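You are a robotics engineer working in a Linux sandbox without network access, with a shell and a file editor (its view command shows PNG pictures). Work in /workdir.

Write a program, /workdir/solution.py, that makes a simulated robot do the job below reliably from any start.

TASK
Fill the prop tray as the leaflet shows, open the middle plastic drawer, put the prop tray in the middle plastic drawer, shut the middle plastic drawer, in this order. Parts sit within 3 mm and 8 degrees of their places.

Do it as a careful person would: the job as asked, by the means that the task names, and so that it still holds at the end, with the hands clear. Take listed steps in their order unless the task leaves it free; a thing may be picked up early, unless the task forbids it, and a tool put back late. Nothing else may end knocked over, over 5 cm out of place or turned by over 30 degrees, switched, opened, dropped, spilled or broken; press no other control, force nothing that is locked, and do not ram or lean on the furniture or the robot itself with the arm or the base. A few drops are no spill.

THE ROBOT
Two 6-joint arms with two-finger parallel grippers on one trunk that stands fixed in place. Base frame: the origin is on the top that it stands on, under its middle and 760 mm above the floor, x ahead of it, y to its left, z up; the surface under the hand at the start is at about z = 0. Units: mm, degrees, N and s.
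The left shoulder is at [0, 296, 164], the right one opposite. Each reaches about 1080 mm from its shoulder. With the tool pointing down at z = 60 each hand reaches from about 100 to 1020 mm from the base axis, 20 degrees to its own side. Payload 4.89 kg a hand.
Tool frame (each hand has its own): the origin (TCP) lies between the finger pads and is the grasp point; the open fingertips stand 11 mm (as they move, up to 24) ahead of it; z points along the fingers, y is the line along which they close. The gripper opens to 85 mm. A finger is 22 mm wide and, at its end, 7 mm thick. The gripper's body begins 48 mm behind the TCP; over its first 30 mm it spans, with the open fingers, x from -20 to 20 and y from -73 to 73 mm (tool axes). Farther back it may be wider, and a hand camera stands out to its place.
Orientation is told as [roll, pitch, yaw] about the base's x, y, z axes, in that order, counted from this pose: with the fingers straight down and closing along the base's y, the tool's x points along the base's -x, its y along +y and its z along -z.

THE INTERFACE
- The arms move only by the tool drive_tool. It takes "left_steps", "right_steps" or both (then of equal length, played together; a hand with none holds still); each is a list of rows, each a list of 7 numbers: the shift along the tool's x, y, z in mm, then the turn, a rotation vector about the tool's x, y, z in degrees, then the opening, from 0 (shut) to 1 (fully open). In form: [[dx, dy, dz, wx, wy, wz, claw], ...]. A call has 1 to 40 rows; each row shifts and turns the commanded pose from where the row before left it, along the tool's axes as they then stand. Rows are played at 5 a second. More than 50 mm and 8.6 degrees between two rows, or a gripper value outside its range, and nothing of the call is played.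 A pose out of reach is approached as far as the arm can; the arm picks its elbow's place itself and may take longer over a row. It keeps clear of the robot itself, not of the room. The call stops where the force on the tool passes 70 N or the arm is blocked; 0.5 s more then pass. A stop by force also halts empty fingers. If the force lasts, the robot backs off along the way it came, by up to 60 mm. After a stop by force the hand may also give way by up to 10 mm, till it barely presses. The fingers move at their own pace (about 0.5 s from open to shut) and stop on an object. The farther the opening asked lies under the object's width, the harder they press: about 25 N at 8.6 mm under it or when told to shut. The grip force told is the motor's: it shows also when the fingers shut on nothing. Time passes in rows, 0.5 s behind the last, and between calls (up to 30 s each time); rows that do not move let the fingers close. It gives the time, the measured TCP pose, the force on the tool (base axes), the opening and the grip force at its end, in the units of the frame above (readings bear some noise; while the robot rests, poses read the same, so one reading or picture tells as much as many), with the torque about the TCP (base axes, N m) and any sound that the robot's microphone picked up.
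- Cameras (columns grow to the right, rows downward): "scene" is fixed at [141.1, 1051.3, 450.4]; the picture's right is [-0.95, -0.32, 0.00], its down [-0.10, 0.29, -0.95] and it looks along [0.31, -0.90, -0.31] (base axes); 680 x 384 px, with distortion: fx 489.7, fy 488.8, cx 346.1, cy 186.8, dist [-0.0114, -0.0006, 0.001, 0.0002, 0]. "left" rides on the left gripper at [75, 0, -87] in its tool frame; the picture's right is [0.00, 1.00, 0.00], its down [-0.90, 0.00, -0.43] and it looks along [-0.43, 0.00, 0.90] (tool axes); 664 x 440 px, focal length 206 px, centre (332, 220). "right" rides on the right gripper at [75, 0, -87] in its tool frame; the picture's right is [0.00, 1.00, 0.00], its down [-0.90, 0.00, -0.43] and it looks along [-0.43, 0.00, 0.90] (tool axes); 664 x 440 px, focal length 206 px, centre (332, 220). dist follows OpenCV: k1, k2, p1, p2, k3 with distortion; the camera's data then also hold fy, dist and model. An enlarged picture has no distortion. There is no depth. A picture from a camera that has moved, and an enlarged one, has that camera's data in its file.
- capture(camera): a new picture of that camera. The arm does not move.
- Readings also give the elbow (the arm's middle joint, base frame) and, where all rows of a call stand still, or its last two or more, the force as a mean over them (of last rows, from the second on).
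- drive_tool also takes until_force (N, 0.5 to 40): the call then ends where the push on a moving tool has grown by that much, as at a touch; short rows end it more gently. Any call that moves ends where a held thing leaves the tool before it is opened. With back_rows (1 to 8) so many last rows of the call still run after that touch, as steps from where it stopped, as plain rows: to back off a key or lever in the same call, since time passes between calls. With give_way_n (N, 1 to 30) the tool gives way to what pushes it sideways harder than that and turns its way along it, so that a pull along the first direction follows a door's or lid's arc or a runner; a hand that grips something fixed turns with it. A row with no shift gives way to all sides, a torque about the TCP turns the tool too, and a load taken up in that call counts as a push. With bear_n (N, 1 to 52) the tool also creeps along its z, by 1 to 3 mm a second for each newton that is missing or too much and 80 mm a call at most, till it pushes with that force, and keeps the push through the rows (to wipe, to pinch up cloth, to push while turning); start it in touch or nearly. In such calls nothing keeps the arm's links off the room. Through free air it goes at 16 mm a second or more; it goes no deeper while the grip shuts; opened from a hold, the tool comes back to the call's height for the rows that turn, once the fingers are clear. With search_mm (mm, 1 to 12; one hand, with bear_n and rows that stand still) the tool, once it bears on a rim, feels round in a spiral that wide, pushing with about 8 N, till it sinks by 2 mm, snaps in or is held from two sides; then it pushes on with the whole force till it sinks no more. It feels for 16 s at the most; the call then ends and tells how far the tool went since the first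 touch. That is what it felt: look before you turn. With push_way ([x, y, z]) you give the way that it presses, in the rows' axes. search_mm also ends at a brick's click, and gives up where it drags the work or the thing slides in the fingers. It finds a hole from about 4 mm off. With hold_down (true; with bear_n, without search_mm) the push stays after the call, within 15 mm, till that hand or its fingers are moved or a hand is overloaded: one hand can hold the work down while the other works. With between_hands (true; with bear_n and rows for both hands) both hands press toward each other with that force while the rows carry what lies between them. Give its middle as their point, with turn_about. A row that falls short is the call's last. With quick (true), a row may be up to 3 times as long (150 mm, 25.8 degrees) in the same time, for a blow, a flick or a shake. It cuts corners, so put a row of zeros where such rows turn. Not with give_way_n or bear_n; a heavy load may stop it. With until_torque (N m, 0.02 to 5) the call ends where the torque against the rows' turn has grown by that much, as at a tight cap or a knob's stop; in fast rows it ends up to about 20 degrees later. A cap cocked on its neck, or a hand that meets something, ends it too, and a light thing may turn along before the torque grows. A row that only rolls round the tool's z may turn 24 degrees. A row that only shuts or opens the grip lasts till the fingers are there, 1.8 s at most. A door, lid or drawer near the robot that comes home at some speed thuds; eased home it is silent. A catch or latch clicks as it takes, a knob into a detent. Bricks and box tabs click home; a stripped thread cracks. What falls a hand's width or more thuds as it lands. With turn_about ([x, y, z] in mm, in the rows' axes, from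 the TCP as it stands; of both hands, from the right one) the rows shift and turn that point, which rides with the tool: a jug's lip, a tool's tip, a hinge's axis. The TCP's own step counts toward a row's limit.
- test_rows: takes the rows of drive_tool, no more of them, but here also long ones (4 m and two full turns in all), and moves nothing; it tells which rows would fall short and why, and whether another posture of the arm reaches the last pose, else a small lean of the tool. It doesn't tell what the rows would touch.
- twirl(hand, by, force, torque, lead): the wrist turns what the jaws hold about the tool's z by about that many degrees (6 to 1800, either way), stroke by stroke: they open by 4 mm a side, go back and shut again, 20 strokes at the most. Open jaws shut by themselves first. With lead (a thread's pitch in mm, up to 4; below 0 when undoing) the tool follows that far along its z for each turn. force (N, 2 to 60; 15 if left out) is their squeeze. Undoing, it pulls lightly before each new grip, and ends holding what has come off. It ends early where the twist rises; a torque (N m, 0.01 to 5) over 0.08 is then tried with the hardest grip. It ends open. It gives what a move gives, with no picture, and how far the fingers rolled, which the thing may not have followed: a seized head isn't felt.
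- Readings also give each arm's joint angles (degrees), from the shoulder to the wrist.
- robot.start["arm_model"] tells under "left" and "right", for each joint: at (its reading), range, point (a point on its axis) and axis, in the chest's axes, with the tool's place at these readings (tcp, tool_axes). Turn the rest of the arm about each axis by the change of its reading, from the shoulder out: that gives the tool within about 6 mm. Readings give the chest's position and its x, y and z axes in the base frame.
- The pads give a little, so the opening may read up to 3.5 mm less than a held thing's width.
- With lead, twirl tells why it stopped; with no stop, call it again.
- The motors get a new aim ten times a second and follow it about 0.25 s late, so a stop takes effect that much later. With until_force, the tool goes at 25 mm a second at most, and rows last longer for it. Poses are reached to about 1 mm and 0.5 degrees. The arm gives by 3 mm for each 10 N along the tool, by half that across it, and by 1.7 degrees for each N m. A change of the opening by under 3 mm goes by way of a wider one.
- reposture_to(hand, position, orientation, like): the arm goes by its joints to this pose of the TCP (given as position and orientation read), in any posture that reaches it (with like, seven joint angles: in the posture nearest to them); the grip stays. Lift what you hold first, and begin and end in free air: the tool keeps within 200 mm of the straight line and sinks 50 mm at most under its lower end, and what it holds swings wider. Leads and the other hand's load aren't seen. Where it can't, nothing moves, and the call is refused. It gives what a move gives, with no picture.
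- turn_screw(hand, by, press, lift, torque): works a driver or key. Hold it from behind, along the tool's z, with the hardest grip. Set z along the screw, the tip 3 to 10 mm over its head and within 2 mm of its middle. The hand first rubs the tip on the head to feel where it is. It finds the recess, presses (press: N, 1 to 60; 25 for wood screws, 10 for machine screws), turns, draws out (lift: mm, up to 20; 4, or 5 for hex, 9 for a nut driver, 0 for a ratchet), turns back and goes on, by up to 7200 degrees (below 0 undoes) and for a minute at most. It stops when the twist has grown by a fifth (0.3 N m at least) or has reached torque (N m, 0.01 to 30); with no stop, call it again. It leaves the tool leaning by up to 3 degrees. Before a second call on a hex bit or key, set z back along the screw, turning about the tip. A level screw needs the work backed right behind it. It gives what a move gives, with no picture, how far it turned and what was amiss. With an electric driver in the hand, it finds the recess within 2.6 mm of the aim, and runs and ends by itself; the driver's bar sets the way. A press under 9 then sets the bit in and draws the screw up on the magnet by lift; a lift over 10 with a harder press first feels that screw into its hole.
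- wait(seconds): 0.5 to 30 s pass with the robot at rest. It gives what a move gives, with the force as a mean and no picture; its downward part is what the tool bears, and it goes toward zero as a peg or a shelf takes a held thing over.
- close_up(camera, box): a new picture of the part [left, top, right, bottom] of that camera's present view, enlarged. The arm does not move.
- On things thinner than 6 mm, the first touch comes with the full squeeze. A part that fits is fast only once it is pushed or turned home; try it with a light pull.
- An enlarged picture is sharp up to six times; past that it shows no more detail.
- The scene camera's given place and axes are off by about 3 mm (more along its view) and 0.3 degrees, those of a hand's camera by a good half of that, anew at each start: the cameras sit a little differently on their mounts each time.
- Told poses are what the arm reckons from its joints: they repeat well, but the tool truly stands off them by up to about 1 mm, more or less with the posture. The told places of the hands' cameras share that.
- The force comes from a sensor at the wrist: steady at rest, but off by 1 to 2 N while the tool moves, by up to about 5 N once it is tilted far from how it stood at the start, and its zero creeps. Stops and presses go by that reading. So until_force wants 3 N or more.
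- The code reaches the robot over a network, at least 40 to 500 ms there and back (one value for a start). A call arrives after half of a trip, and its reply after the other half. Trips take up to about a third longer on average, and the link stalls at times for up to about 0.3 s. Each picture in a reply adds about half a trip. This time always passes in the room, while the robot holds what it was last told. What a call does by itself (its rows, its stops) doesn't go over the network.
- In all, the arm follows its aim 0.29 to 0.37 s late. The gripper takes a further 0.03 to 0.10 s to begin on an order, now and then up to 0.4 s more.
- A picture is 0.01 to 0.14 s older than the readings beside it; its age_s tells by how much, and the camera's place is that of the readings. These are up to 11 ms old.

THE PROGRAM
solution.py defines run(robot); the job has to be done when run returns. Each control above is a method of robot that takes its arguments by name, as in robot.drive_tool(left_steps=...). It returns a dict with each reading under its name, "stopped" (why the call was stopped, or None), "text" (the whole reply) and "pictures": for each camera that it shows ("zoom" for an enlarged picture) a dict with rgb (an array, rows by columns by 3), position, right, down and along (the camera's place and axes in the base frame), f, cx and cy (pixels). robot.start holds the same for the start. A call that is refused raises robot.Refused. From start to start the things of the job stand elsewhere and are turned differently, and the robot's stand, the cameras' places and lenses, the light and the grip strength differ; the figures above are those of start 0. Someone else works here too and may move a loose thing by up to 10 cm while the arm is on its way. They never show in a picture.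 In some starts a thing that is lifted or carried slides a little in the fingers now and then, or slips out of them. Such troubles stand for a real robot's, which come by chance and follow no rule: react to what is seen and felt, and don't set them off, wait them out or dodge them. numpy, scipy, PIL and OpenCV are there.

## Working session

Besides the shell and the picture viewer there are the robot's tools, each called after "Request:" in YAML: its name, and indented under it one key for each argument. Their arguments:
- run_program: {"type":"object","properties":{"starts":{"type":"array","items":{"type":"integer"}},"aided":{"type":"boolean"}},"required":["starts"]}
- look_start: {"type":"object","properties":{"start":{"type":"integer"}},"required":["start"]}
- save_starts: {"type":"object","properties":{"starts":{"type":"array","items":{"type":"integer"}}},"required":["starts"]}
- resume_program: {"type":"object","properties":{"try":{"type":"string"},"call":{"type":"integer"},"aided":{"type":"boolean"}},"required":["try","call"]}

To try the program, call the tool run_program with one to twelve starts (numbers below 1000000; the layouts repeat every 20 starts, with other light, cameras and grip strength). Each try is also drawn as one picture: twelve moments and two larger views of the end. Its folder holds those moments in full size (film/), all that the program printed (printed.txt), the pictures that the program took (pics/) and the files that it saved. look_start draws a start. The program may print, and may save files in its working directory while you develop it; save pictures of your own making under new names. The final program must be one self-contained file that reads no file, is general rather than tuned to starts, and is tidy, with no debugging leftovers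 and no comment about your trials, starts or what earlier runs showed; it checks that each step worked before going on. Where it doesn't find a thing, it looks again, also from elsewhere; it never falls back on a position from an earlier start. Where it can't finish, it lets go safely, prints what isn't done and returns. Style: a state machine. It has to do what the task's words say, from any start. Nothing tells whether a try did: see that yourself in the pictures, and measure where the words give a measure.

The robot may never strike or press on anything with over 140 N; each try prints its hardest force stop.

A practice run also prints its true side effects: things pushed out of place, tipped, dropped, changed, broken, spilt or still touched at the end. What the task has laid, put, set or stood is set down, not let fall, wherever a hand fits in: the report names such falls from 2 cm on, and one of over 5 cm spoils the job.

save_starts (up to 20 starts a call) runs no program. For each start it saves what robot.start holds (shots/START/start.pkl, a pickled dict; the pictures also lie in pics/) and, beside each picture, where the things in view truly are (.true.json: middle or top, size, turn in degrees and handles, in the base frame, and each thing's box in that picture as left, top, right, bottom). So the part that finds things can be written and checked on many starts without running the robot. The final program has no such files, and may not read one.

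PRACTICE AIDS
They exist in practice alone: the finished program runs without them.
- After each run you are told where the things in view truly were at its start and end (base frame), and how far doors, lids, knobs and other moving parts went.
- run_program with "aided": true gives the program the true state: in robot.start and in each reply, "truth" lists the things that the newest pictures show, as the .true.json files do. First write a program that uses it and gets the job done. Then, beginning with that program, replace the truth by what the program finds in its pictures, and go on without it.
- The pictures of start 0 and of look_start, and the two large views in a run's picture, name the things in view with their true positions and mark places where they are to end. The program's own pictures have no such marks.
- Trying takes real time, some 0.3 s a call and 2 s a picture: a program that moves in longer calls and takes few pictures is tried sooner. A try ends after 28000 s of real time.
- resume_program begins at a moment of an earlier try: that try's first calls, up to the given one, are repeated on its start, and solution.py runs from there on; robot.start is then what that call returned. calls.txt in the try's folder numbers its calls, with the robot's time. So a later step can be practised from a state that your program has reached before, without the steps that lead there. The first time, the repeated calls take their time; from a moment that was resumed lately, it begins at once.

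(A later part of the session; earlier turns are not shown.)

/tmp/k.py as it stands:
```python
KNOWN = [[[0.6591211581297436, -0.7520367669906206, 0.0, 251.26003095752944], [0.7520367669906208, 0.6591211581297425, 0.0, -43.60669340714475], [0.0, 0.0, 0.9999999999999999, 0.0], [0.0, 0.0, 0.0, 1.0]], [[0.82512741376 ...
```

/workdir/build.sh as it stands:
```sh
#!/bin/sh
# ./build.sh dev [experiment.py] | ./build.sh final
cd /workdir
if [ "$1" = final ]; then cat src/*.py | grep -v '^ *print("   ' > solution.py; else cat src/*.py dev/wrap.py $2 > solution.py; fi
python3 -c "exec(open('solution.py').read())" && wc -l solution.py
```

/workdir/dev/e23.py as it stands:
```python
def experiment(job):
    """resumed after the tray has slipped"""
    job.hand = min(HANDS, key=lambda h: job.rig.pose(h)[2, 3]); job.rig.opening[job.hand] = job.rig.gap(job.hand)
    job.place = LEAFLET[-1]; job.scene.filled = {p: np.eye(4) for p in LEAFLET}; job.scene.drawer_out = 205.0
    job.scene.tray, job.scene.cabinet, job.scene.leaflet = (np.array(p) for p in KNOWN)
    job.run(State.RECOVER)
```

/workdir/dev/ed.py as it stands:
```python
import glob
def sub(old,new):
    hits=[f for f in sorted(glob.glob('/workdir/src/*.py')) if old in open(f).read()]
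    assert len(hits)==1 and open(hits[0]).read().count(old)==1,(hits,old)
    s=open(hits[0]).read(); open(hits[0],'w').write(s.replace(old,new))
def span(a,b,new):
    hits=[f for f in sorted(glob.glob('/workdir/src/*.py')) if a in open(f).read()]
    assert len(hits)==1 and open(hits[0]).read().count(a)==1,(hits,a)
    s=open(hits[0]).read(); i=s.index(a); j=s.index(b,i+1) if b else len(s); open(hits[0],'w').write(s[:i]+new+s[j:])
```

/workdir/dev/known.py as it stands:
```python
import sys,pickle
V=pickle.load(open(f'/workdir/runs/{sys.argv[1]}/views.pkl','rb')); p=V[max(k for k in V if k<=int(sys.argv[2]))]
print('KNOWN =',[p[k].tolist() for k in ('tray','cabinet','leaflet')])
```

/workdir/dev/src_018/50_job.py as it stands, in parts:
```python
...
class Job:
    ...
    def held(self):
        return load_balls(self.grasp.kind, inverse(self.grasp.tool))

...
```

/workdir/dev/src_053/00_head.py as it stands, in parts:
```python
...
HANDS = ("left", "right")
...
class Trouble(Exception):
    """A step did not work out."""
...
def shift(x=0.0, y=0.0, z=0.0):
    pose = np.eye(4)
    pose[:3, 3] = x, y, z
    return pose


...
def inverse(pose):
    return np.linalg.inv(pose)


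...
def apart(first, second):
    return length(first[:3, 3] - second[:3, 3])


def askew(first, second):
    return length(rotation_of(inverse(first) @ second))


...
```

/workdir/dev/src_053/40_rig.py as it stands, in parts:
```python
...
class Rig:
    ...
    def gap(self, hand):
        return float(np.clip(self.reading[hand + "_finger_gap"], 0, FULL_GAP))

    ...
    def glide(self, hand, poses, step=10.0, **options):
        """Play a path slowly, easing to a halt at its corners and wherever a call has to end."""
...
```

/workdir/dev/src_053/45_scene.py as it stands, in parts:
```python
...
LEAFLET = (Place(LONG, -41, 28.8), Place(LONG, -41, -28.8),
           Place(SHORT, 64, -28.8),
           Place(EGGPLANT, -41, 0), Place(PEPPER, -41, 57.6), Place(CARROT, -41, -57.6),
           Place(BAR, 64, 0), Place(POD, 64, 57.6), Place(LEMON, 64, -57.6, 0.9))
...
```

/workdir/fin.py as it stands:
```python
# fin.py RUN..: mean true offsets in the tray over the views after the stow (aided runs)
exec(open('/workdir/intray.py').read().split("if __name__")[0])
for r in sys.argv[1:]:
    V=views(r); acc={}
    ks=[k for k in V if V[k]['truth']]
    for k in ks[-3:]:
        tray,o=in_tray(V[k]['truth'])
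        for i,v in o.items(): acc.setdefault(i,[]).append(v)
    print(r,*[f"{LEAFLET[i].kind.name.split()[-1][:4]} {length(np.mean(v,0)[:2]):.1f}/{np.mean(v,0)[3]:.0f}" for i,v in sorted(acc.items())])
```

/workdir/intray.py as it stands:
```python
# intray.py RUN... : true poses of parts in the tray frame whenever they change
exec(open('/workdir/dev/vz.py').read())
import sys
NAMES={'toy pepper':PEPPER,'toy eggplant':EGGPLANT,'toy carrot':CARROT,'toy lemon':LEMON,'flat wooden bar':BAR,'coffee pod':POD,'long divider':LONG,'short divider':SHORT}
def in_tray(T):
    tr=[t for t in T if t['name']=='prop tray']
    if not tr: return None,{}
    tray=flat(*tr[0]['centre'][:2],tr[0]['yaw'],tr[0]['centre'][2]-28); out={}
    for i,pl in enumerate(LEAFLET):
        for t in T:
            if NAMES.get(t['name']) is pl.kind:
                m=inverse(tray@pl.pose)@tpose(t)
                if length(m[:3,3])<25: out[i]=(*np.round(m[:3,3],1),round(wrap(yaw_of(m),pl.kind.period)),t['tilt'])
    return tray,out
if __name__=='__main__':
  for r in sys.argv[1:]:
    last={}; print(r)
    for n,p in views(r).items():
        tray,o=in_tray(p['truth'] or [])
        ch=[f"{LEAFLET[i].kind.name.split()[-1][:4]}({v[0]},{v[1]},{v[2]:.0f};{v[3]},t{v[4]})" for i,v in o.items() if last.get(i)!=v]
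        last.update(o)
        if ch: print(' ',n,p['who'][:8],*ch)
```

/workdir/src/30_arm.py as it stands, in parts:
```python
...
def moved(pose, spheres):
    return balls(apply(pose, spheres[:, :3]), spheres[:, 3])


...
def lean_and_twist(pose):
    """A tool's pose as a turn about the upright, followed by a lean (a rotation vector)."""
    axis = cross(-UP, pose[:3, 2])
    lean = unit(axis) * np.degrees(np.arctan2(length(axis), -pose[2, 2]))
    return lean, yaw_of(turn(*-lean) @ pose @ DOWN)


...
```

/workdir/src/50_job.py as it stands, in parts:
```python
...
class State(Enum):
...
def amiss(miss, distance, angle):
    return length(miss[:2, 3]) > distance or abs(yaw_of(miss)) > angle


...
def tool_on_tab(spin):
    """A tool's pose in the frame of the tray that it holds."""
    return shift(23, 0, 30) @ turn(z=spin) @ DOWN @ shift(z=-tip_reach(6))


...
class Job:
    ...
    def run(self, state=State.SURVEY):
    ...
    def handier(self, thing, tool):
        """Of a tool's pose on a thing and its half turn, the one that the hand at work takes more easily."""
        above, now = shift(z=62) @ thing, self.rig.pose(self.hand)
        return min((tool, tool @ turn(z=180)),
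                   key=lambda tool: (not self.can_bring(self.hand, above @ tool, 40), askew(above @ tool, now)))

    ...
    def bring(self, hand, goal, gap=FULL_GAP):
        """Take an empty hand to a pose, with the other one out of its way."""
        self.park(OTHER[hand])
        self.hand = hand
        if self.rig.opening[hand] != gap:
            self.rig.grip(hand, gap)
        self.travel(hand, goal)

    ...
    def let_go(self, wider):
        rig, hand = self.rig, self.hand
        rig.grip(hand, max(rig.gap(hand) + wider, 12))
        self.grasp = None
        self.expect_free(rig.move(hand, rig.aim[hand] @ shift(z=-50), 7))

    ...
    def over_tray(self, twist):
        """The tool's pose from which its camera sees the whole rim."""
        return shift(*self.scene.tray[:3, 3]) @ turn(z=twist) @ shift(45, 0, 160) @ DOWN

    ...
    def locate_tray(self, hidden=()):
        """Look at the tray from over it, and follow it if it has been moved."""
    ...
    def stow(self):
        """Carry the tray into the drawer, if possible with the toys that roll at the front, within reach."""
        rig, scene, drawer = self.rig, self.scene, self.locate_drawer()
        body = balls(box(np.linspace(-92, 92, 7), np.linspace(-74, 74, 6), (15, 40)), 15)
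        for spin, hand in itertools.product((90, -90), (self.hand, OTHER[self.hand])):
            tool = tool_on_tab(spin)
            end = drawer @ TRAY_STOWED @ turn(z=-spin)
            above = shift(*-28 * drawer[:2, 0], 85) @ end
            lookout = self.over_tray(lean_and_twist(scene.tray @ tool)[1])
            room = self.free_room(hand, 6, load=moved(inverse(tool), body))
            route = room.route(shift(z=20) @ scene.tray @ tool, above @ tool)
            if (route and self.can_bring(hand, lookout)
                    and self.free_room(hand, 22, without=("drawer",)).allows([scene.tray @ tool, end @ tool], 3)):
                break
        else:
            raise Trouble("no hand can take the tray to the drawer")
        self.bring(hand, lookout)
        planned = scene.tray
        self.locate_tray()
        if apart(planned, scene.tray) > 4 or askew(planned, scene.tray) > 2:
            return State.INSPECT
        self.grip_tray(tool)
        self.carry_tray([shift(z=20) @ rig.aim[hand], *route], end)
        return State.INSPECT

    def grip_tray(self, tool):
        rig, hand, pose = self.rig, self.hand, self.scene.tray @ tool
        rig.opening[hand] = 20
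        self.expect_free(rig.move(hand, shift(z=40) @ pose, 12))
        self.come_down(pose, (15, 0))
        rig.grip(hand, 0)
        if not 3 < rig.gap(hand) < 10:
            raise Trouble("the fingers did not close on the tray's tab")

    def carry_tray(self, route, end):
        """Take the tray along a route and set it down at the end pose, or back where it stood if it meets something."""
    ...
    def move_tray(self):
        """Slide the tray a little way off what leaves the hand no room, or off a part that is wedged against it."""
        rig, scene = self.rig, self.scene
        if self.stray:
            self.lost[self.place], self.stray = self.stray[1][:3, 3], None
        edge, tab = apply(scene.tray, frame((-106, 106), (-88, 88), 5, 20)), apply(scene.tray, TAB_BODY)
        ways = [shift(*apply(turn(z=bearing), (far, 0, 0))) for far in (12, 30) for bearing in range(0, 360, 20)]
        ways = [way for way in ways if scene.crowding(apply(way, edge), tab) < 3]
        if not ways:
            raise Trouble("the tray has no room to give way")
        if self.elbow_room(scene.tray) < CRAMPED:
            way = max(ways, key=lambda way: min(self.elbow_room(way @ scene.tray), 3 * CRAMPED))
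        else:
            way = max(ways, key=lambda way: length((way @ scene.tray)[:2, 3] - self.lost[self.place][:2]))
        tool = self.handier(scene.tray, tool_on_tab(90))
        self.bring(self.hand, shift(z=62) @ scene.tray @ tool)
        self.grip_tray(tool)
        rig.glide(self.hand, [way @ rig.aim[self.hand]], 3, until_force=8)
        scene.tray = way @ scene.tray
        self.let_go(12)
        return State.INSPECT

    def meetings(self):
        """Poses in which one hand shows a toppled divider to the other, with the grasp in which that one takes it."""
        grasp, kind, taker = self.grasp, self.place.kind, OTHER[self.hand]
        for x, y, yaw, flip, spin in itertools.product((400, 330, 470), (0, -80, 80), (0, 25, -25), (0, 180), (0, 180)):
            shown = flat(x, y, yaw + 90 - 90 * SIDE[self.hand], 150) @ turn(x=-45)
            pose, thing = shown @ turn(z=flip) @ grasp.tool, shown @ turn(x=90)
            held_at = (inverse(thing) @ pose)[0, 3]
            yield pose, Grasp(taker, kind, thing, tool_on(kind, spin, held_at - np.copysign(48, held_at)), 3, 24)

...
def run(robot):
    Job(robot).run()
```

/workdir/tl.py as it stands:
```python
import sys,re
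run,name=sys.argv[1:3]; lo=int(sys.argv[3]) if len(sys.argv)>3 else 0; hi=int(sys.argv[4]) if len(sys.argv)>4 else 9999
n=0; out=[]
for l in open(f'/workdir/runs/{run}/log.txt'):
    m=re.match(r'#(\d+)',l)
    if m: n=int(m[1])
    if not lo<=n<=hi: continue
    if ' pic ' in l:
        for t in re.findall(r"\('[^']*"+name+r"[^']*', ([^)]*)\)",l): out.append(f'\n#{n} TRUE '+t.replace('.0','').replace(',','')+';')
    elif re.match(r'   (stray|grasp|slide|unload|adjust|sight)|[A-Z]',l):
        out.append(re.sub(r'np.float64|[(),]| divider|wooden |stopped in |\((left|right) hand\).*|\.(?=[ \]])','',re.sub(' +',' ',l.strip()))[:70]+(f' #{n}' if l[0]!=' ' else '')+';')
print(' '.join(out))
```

View /workdir/v/a.png

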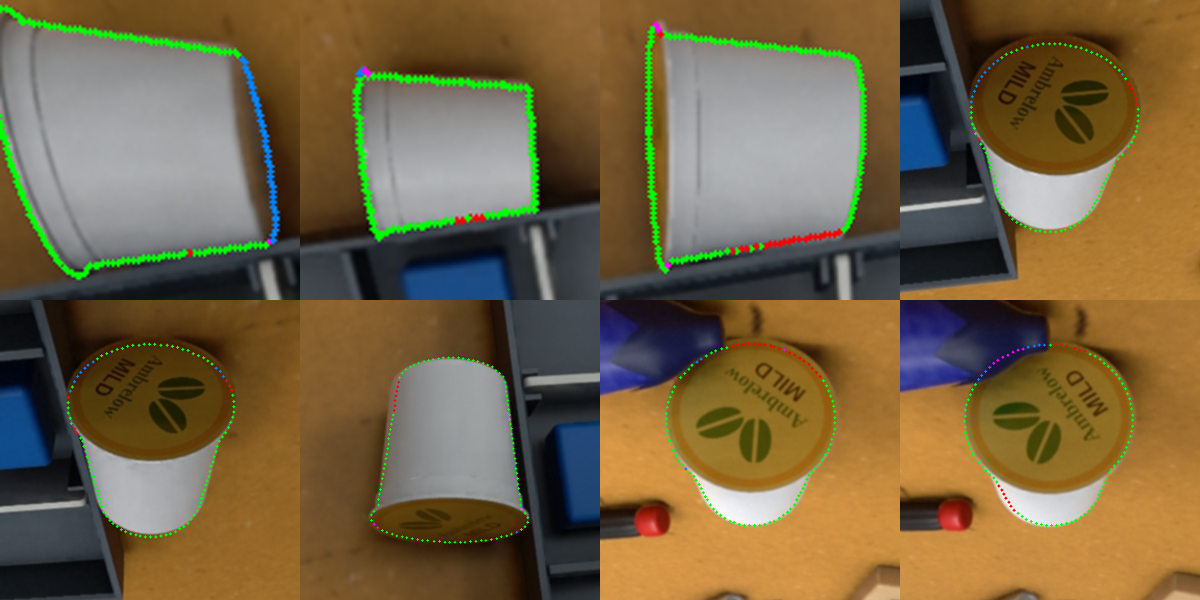

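```bash
cd /workdir && cat > /tmp/e.py <<'E'
exec(open('/workdir/dev/ed.py').read())
sub('''        self.bring(hand, lookout)
        planned = scene.tray
        self.locate_tray()
        if apart(planned, scene.tray) > 4 or askew(planned, scene.tray) > 2:
            return State.INSPECT
        self.grip_tray(tool)
        self.carry_tray([shift(z=20) @ rig.aim[hand], *route], end)
        return State.INSPECT

    def grip_tray(self, tool):
        rig, hand, pose = self.rig, self.hand, self.scene.tray @ tool
        rig.opening[hand] = 20
''','''        if self.grip_tray(hand, tool):
            self.carry_tray([shift(z=20) @ rig.aim[hand], *route], end)
        return State.INSPECT

    def grip_tray(self, hand, tool):
        """Look at the tray and take it by its tab, unless it has been moved.  Returns whether it is held."""
        rig, scene, planned = self.rig, self.scene, self.scene.tray
        self.bring(hand, self.over_tray(lean_and_twist(planned @ tool)[1]))
        self.locate_tray()
        if amiss(inverse(planned) @ scene.tray, 4, 2):
            return False
        rig.opening[hand], pose = 20, scene.tray @ tool
''')
sub('''            raise Trouble("the fingers did not close on the tray's tab")
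''','''            raise Trouble("the fingers did not close on the tray's tab")
        return True
''')
span('''        tool = self.handier(scene.tray, tool_on_tab(90))''','''    def meetings''','''        if self.grip_tray(self.hand, self.handier(scene.tray, tool_on_tab(90))):
            rig.glide(self.hand, [way @ rig.aim[self.hand]], 3, until_force=8)
            scene.tray = way @ scene.tray
            self.let_go(12)
        return State.INSPECT

''')
E
python3 /tmp/e.py; grep -B3 -A8 '^STOW:' runs/054_start86/log.txt | grep -v '^     off' | cut -c1-200;  grep -B3 -A8 '^PLACE:' runs/054_start84/log.txt | grep -v '^     off'| cut -c1-200
```

```text
#263 577.2 stow/carry_tray/let_go r n8  [262.4, 49.9, 184.4] [0.2, 0.2, 32.6] F [0.7, 0.2, -0.4] T [-0.01, 0.1, -0.01] gap 12.0 0.0 
STOW: stopped in row 20 (right hand): the held thing left the tool
   state RECOVER
#264 578.7 recover/grip r n2  [262.4, 50.0, 184.4] [0.1, 0.2, 32.7] F [0.5, 0.0, -0.4] T [0.02, 0.07, -0.01] gap 16.0 0.0 
#265 581.6 recover/glide r n7 {'until_force': 15} [262.2, 49.7, 224.5] [0.2, 0.2, 32.7] F [0.4, -0.4, -0.2] T [0.04, 0.05, -0.01] gap 16.0 0.1 
   state SURVEY
#266 586.3 survey/park/travel r n18  [399.7, -380.2, 399.5] [0.2, 0.1, 0.1] F [0.4, -0.5, -0.3] T [0.09, 0.08, 0.0] gap 16.0 0.0 
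   state PLACE
#191 340.8 put_in_place l n16  [345.4, -11.9, 147.3] [-0.1, 0.2, -139.4] F [0.4, 0.4, -0.5] T [-0.03, 0.07, -0.01] gap 0.0 33.8 stopped in row 13 (left hand): the held thing left the tool; the command
PLACE: stopped in row 13 (left hand): the held thing left the tool
   state RECOVER
#192 342.1 recover/grip l n2  [347.0, -10.2, 147.4] [-0.1, 0.3, -139.5] F [0.6, 0.6, -0.4] T [-0.08, 0.08, -0.01] gap 7.9 0.1 
#193 344.7 recover/glide l n8 {'until_force': 15} [347.4, -9.6, 187.2] [-0.1, 0.3, -139.5] F [0.2, 0.1, -0.9] T [0.01, 0.03, 0.0] gap 7.9 0.1 
   state INSPECT
#194 346.9 inspect/go_over_tray/bring/grip l n2  [347.4, -9.6, 187.2] [-0.1, 0.3, -139.5] F [0.3, 0.4, -0.6] T [-0.04, 0.06, 0.0] gap 85.2 0.0 
```

```bash
cd /workdir && python3 dev/known.py 054_start86 263 > /tmp/k.py && cat dev/e23.py >> /tmp/k.py && ./build.sh dev /tmp/k.py
```

```text
2159 solution.py
```

Request:
resume_program:
  try: "054_start86"
  call: 263
  aided: true

```text
start 86: the program ran to its end; ended at 1080 s after 202 calls; force stops 0; side effects: none; picture: runs/055_start86/film.png
truly, at the start (base frame, mm): prop tray middle [251.0, 74.0, 28.0], turned -57.0 degrees; long divider middle [454.0, 66.0, 22.0], turned -75.0 degrees; long divider middle [498.0, 77.0, 22.0], turned -75.0 degrees; short divider middle [541.0, 89.0, 22.0], turned -75.0 degrees; toy carrot middle [248.0, -282.0, 20.0], turned 98.0 degrees; toy eggplant middle [353.0, -168.0, 16.0], turned -57.0 degrees; toy pepper middle [579.0, -305.0, 22.0], turned -106.0 degrees; toy lemon middle [375.0, -400.0, 25.0], turned 46.0 degrees; flat wooden bar middle [643.0, -147.0, 8.0], turned -76.0 degrees; coffee pod middle [575.0, -134.0, 22.0], turned -2.0 degrees; toy carrot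 middle [241.0, 316.0, 20.0], turned -75.0 degrees; toy eggplant middle [448.0, 324.0, 16.0], turned -94.0 degrees; toy lemon middle [329.0, 294.0, 25.0], turned -102.0 degrees; coffee pod middle [303.0, 447.0, 22.0], turned 101.0 degrees; middle plastic drawer middle [807.0, -458.0, 136.0], slid to 0.0 (shut 0.0, open 210.0); middle plastic drawer inside top [788.0, -414.0, 122.0], turned -157.0 degrees
truly, at the end (base frame, mm): prop tray middle [789.0, -413.0, 150.0], turned -157.0 degrees; long divider middle [816.0, -370.0, 136.0], turned -157.0 degrees; long divider middle [838.0, -423.0, 136.0], turned -157.0 degrees; toy carrot middle [803.0, -343.0, 146.0], turned -157.0 degrees; toy eggplant middle [353.0, -168.0, 16.0], turned -57.0 degrees; toy pepper middle [849.0, -451.0, 149.0], turned -162.0 degrees; toy lemon middle [375.0, -400.0, 25.0], turned 46.0 degrees; flat wooden bar middle [731.0, -438.0, 134.0], turned -156.0 degrees; coffee pod middle [752.0, -490.0, 149.0], turned 178.0 degrees; toy carrot middle [241.0, 316.0, 20.0], turned -75.0 degrees; coffee pod middle [303.0, 447.0, 22.0], turned 101.0 degrees; middle plastic drawer middle [808.0, -459.0, 136.0], slid to -0.0 (shut 0.0, open 210.0); middle plastic drawer inside top [789.0, -415.0, 122.0], turned -157.0 degrees; marker cap middle [453.0, -313.0, 10.0], turned -124.0 degrees; prop leaflet middle [650.0, 415.0, 133.0], turned -85.0 degrees; marker middle [481.0, -272.0, 9.0], turned -124.0 degrees
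truly, parts that move: middle plastic drawer slides from 0 (shut) to 210 (open) mm: 0 at the start, 0 to 202.4 on the way, -0 at the end
The job is done.
```

```bash
cd /workdir && python3 fin.py 055_start86; python3 tl.py 055_start86 'lemon' 0 700 | cut -c1-330; grep 'sits pepper' runs/055_start86/log.txt | tail -3
```

```text
055_start86 divi 0.4/0 divi 0.7/0 divi 0.5/0 eggp 1.2/2 pepp 1.0/-5 carr 1.6/0 bar 0.9/1 pod 1.2/0 lemo 2.0/0

#5 TRUE [375 -400 25] 46 0; 
#5 TRUE [250 -34 30] -65 154; stray [1.0 51 249.7 -34.3 28.8]; grasp lemon right 53 True 71 [250 -34 29] [-0 0 22]; sight [-0.06 -0.04 0.11 1 ]; 
#40 TRUE [154 -79 25] -65 158; stray [0.86 40 357.9 21.7 32.3]; grasp coffee pod right 128 False 61 [358 22 32] [10 0 20]; sight [-0.24 0.46 -0.61 0.92]; adjust eggplant [-7.8 -4.5 -1.2]; adjust pepper [-0.8 3.6 0.9]; adjust carrot [ 8.4 -0.9 -0.6]; adjust bar [-0.9 4.1 2.4]; stray [1.06 44 368.6 -77.9 22.0]; grasp coffee pod ri
#155 TRUE [233 96 145] -57 159; 
#157 TRUE [242 -27 91] -57 159; 
#166 TRUE [243 -27 29] -57 158; 
#181 TRUE [614 -173 237] -157 165; 
#189 TRUE [627 -198 152] -157 165; 
#200 TRUE [708 -387 152] -157 165; The job is done. #202;
   sits pepper [ 0.09 -1.01  1.06  0.92]
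   sits pepper [ 0.61 -0.84  1.45  0.86]
   sits pepper [ 0.1  -1.05  0.65  0.94]
```

```bash
cd /workdir && cat > dev/e25.py <<'E'
def experiment(job):
    """resumed after part number N has slipped"""
    job.hand = min(HANDS, key=lambda h: job.rig.pose(h)[2, 3]); job.rig.opening[job.hand] = job.rig.gap(job.hand)
    job.place = LEAFLET[N]; job.scene.filled = {p: np.eye(4) for p in LEAFLET[:N]}
    job.lost[job.place] = job.rig.pose(job.hand)[:3, 3]; job.failed = State.SURVEY
    job.scene.tray, job.scene.cabinet, job.scene.leaflet = (np.array(p) for p in KNOWN)
    job.run(State.RECOVER)
E
python3 dev/known.py 054_start84 191 > /tmp/k.py && echo "N = 7" >> /tmp/k.py && cat dev/e25.py >> /tmp/k.py && ./build.sh dev /tmp/k.py
```

```text
2161 solution.py
```

Request:
resume_program:
  try: "054_start84"
  call: 191
  aided: true

```text
start 84: the program ran to its end; ended at 687 s after 135 calls; force stops 0; side effects: none; picture: runs/056_start84/film.png
truly, at the start (base frame, mm): prop tray middle [251.0, -42.0, 28.0], turned 49.0 degrees; long divider middle [490.0, 76.0, 22.0], turned -89.0 degrees; long divider middle [535.0, 77.0, 22.0], turned -89.0 degrees; short divider middle [580.0, 77.0, 22.0], turned -89.0 degrees; toy carrot middle [342.0, -403.0, 20.0], turned 13.0 degrees; toy eggplant middle [354.0, -282.0, 16.0], turned -104.0 degrees; toy pepper middle [681.0, -215.0, 22.0], turned -8.0 degrees; toy lemon middle [464.0, -501.0, 25.0], turned 91.0 degrees; flat wooden bar middle [709.0, -39.0, 8.0], turned 177.0 degrees; coffee pod middle [520.0, -402.0, 22.0], turned 60.0 degrees; toy carrot middle [265.0, 459.0, 20.0], turned -73.0 degrees; toy eggplant middle [402.0, 378.0, 16.0], turned 54.0 degrees; toy lemon middle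 [390.0, 194.0, 25.0], turned -87.0 degrees; coffee pod middle [533.0, 248.0, 22.0], turned -126.0 degrees; middle plastic drawer middle [804.0, -499.0, 136.0], slid to 0.0 (shut 0.0, open 210.0); middle plastic drawer inside top [765.0, -472.0, 122.0], turned -124.0 degrees
truly, at the end (base frame, mm): prop tray middle [763.0, -470.0, 150.0], turned -125.0 degrees; long divider middle [763.0, -421.0, 136.0], turned 56.0 degrees; long divider middle [810.0, -453.0, 136.0], turned 55.0 degrees; short divider middle [704.0, -507.0, 136.0], turned 55.0 degrees; toy carrot middle [739.0, -404.0, 146.0], turned -125.0 degrees; toy eggplant middle [787.0, -437.0, 142.0], turned -125.0 degrees; toy pepper middle [834.0, -469.0, 149.0], turned -124.0 degrees; toy lemon middle [464.0, -501.0, 25.0], turned 91.0 degrees; flat wooden bar middle [726.0, -522.0, 134.0], turned -124.0 degrees; coffee pod middle [520.0, -402.0, 22.0], turned 60.0 degrees; toy carrot middle [265.0, 459.0, 20.0], turned -73.0 degrees; toy eggplant middle [402.0, 378.0, 16.0], turned 54.0 degrees; toy lemon middle [681.0, -490.0, 152.0], turned 56.0 degrees; coffee pod middle [775.0, -556.0, 149.0], turned 157.0 degrees; middle plastic drawer middle [804.0, -499.0, 136.0], slid to -0.0 (shut 0.0, open 210.0); middle plastic drawer inside top [765.0, -472.0, 122.0], turned -124.0 degrees
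truly, parts that move: middle plastic drawer slides from 0 (shut) to 210 (open) mm: 0 at the start, 0 to 202.7 on the way, -0 at the end
The job is done.
```

```bash
cd /workdir && ./build.sh final && awk 'length>120' solution.py; python3 -m pyflakes solution.py 2>&1 | head; grep -n 'print(' solution.py; cp solution.py dev/final_057.py; cp -r src dev/src_057; cat chk.py
```

```text
2085 solution.py
python3.13: No module named pyflakes
1231:                print(f"{state.name}: {str(trouble).split(';')[0]}")
1243:        print("Not done: " + "; ".join(undone) if undone else "The job is done.")
# chk.py "trayx trayy yaw; L x y yaw; L ..; S ..; C ..; E ..; P ..; M(lemon) ..; B ..; O(pod) .."
import sys,numpy as np
P={'L':[(-41,28.8),(-41,-28.8)],'S':[(64,-28.8)],'E':[(-41,0)],'P':[(-41,57.6)],'C':[(-41,-57.6)],'B':[(64,0)],'O':[(64,57.6)],'M':[(64,-57.6)]}
PER={'L':180,'S':180,'B':180,'M':180,'O':1}
for line in sys.argv[1:]:
    it=[s.split() for s in line.split(';')]; name=it[0][0]; x,y,a=map(float,it[0][1:]); r=np.radians(a); R=np.array([[np.cos(r),np.sin(r)],[-np.sin(r),np.cos(r)]]); o=[]
    for k,px,py,pa in it[1:]:
        p=R@(float(px)-x,float(py)-y); per=PER.get(k,360)
        o.append((k,min(np.hypot(*(p-q)) for q in P[k]),(float(pa)-a+per/2)%per-per/2))
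    print(name,len(o),'max %.1f mm %.0f deg |'%(max(v[1] for v in o),max(abs(v[2]) for v in o)),*['%s%.1f'%v[:2] for v in o])
```

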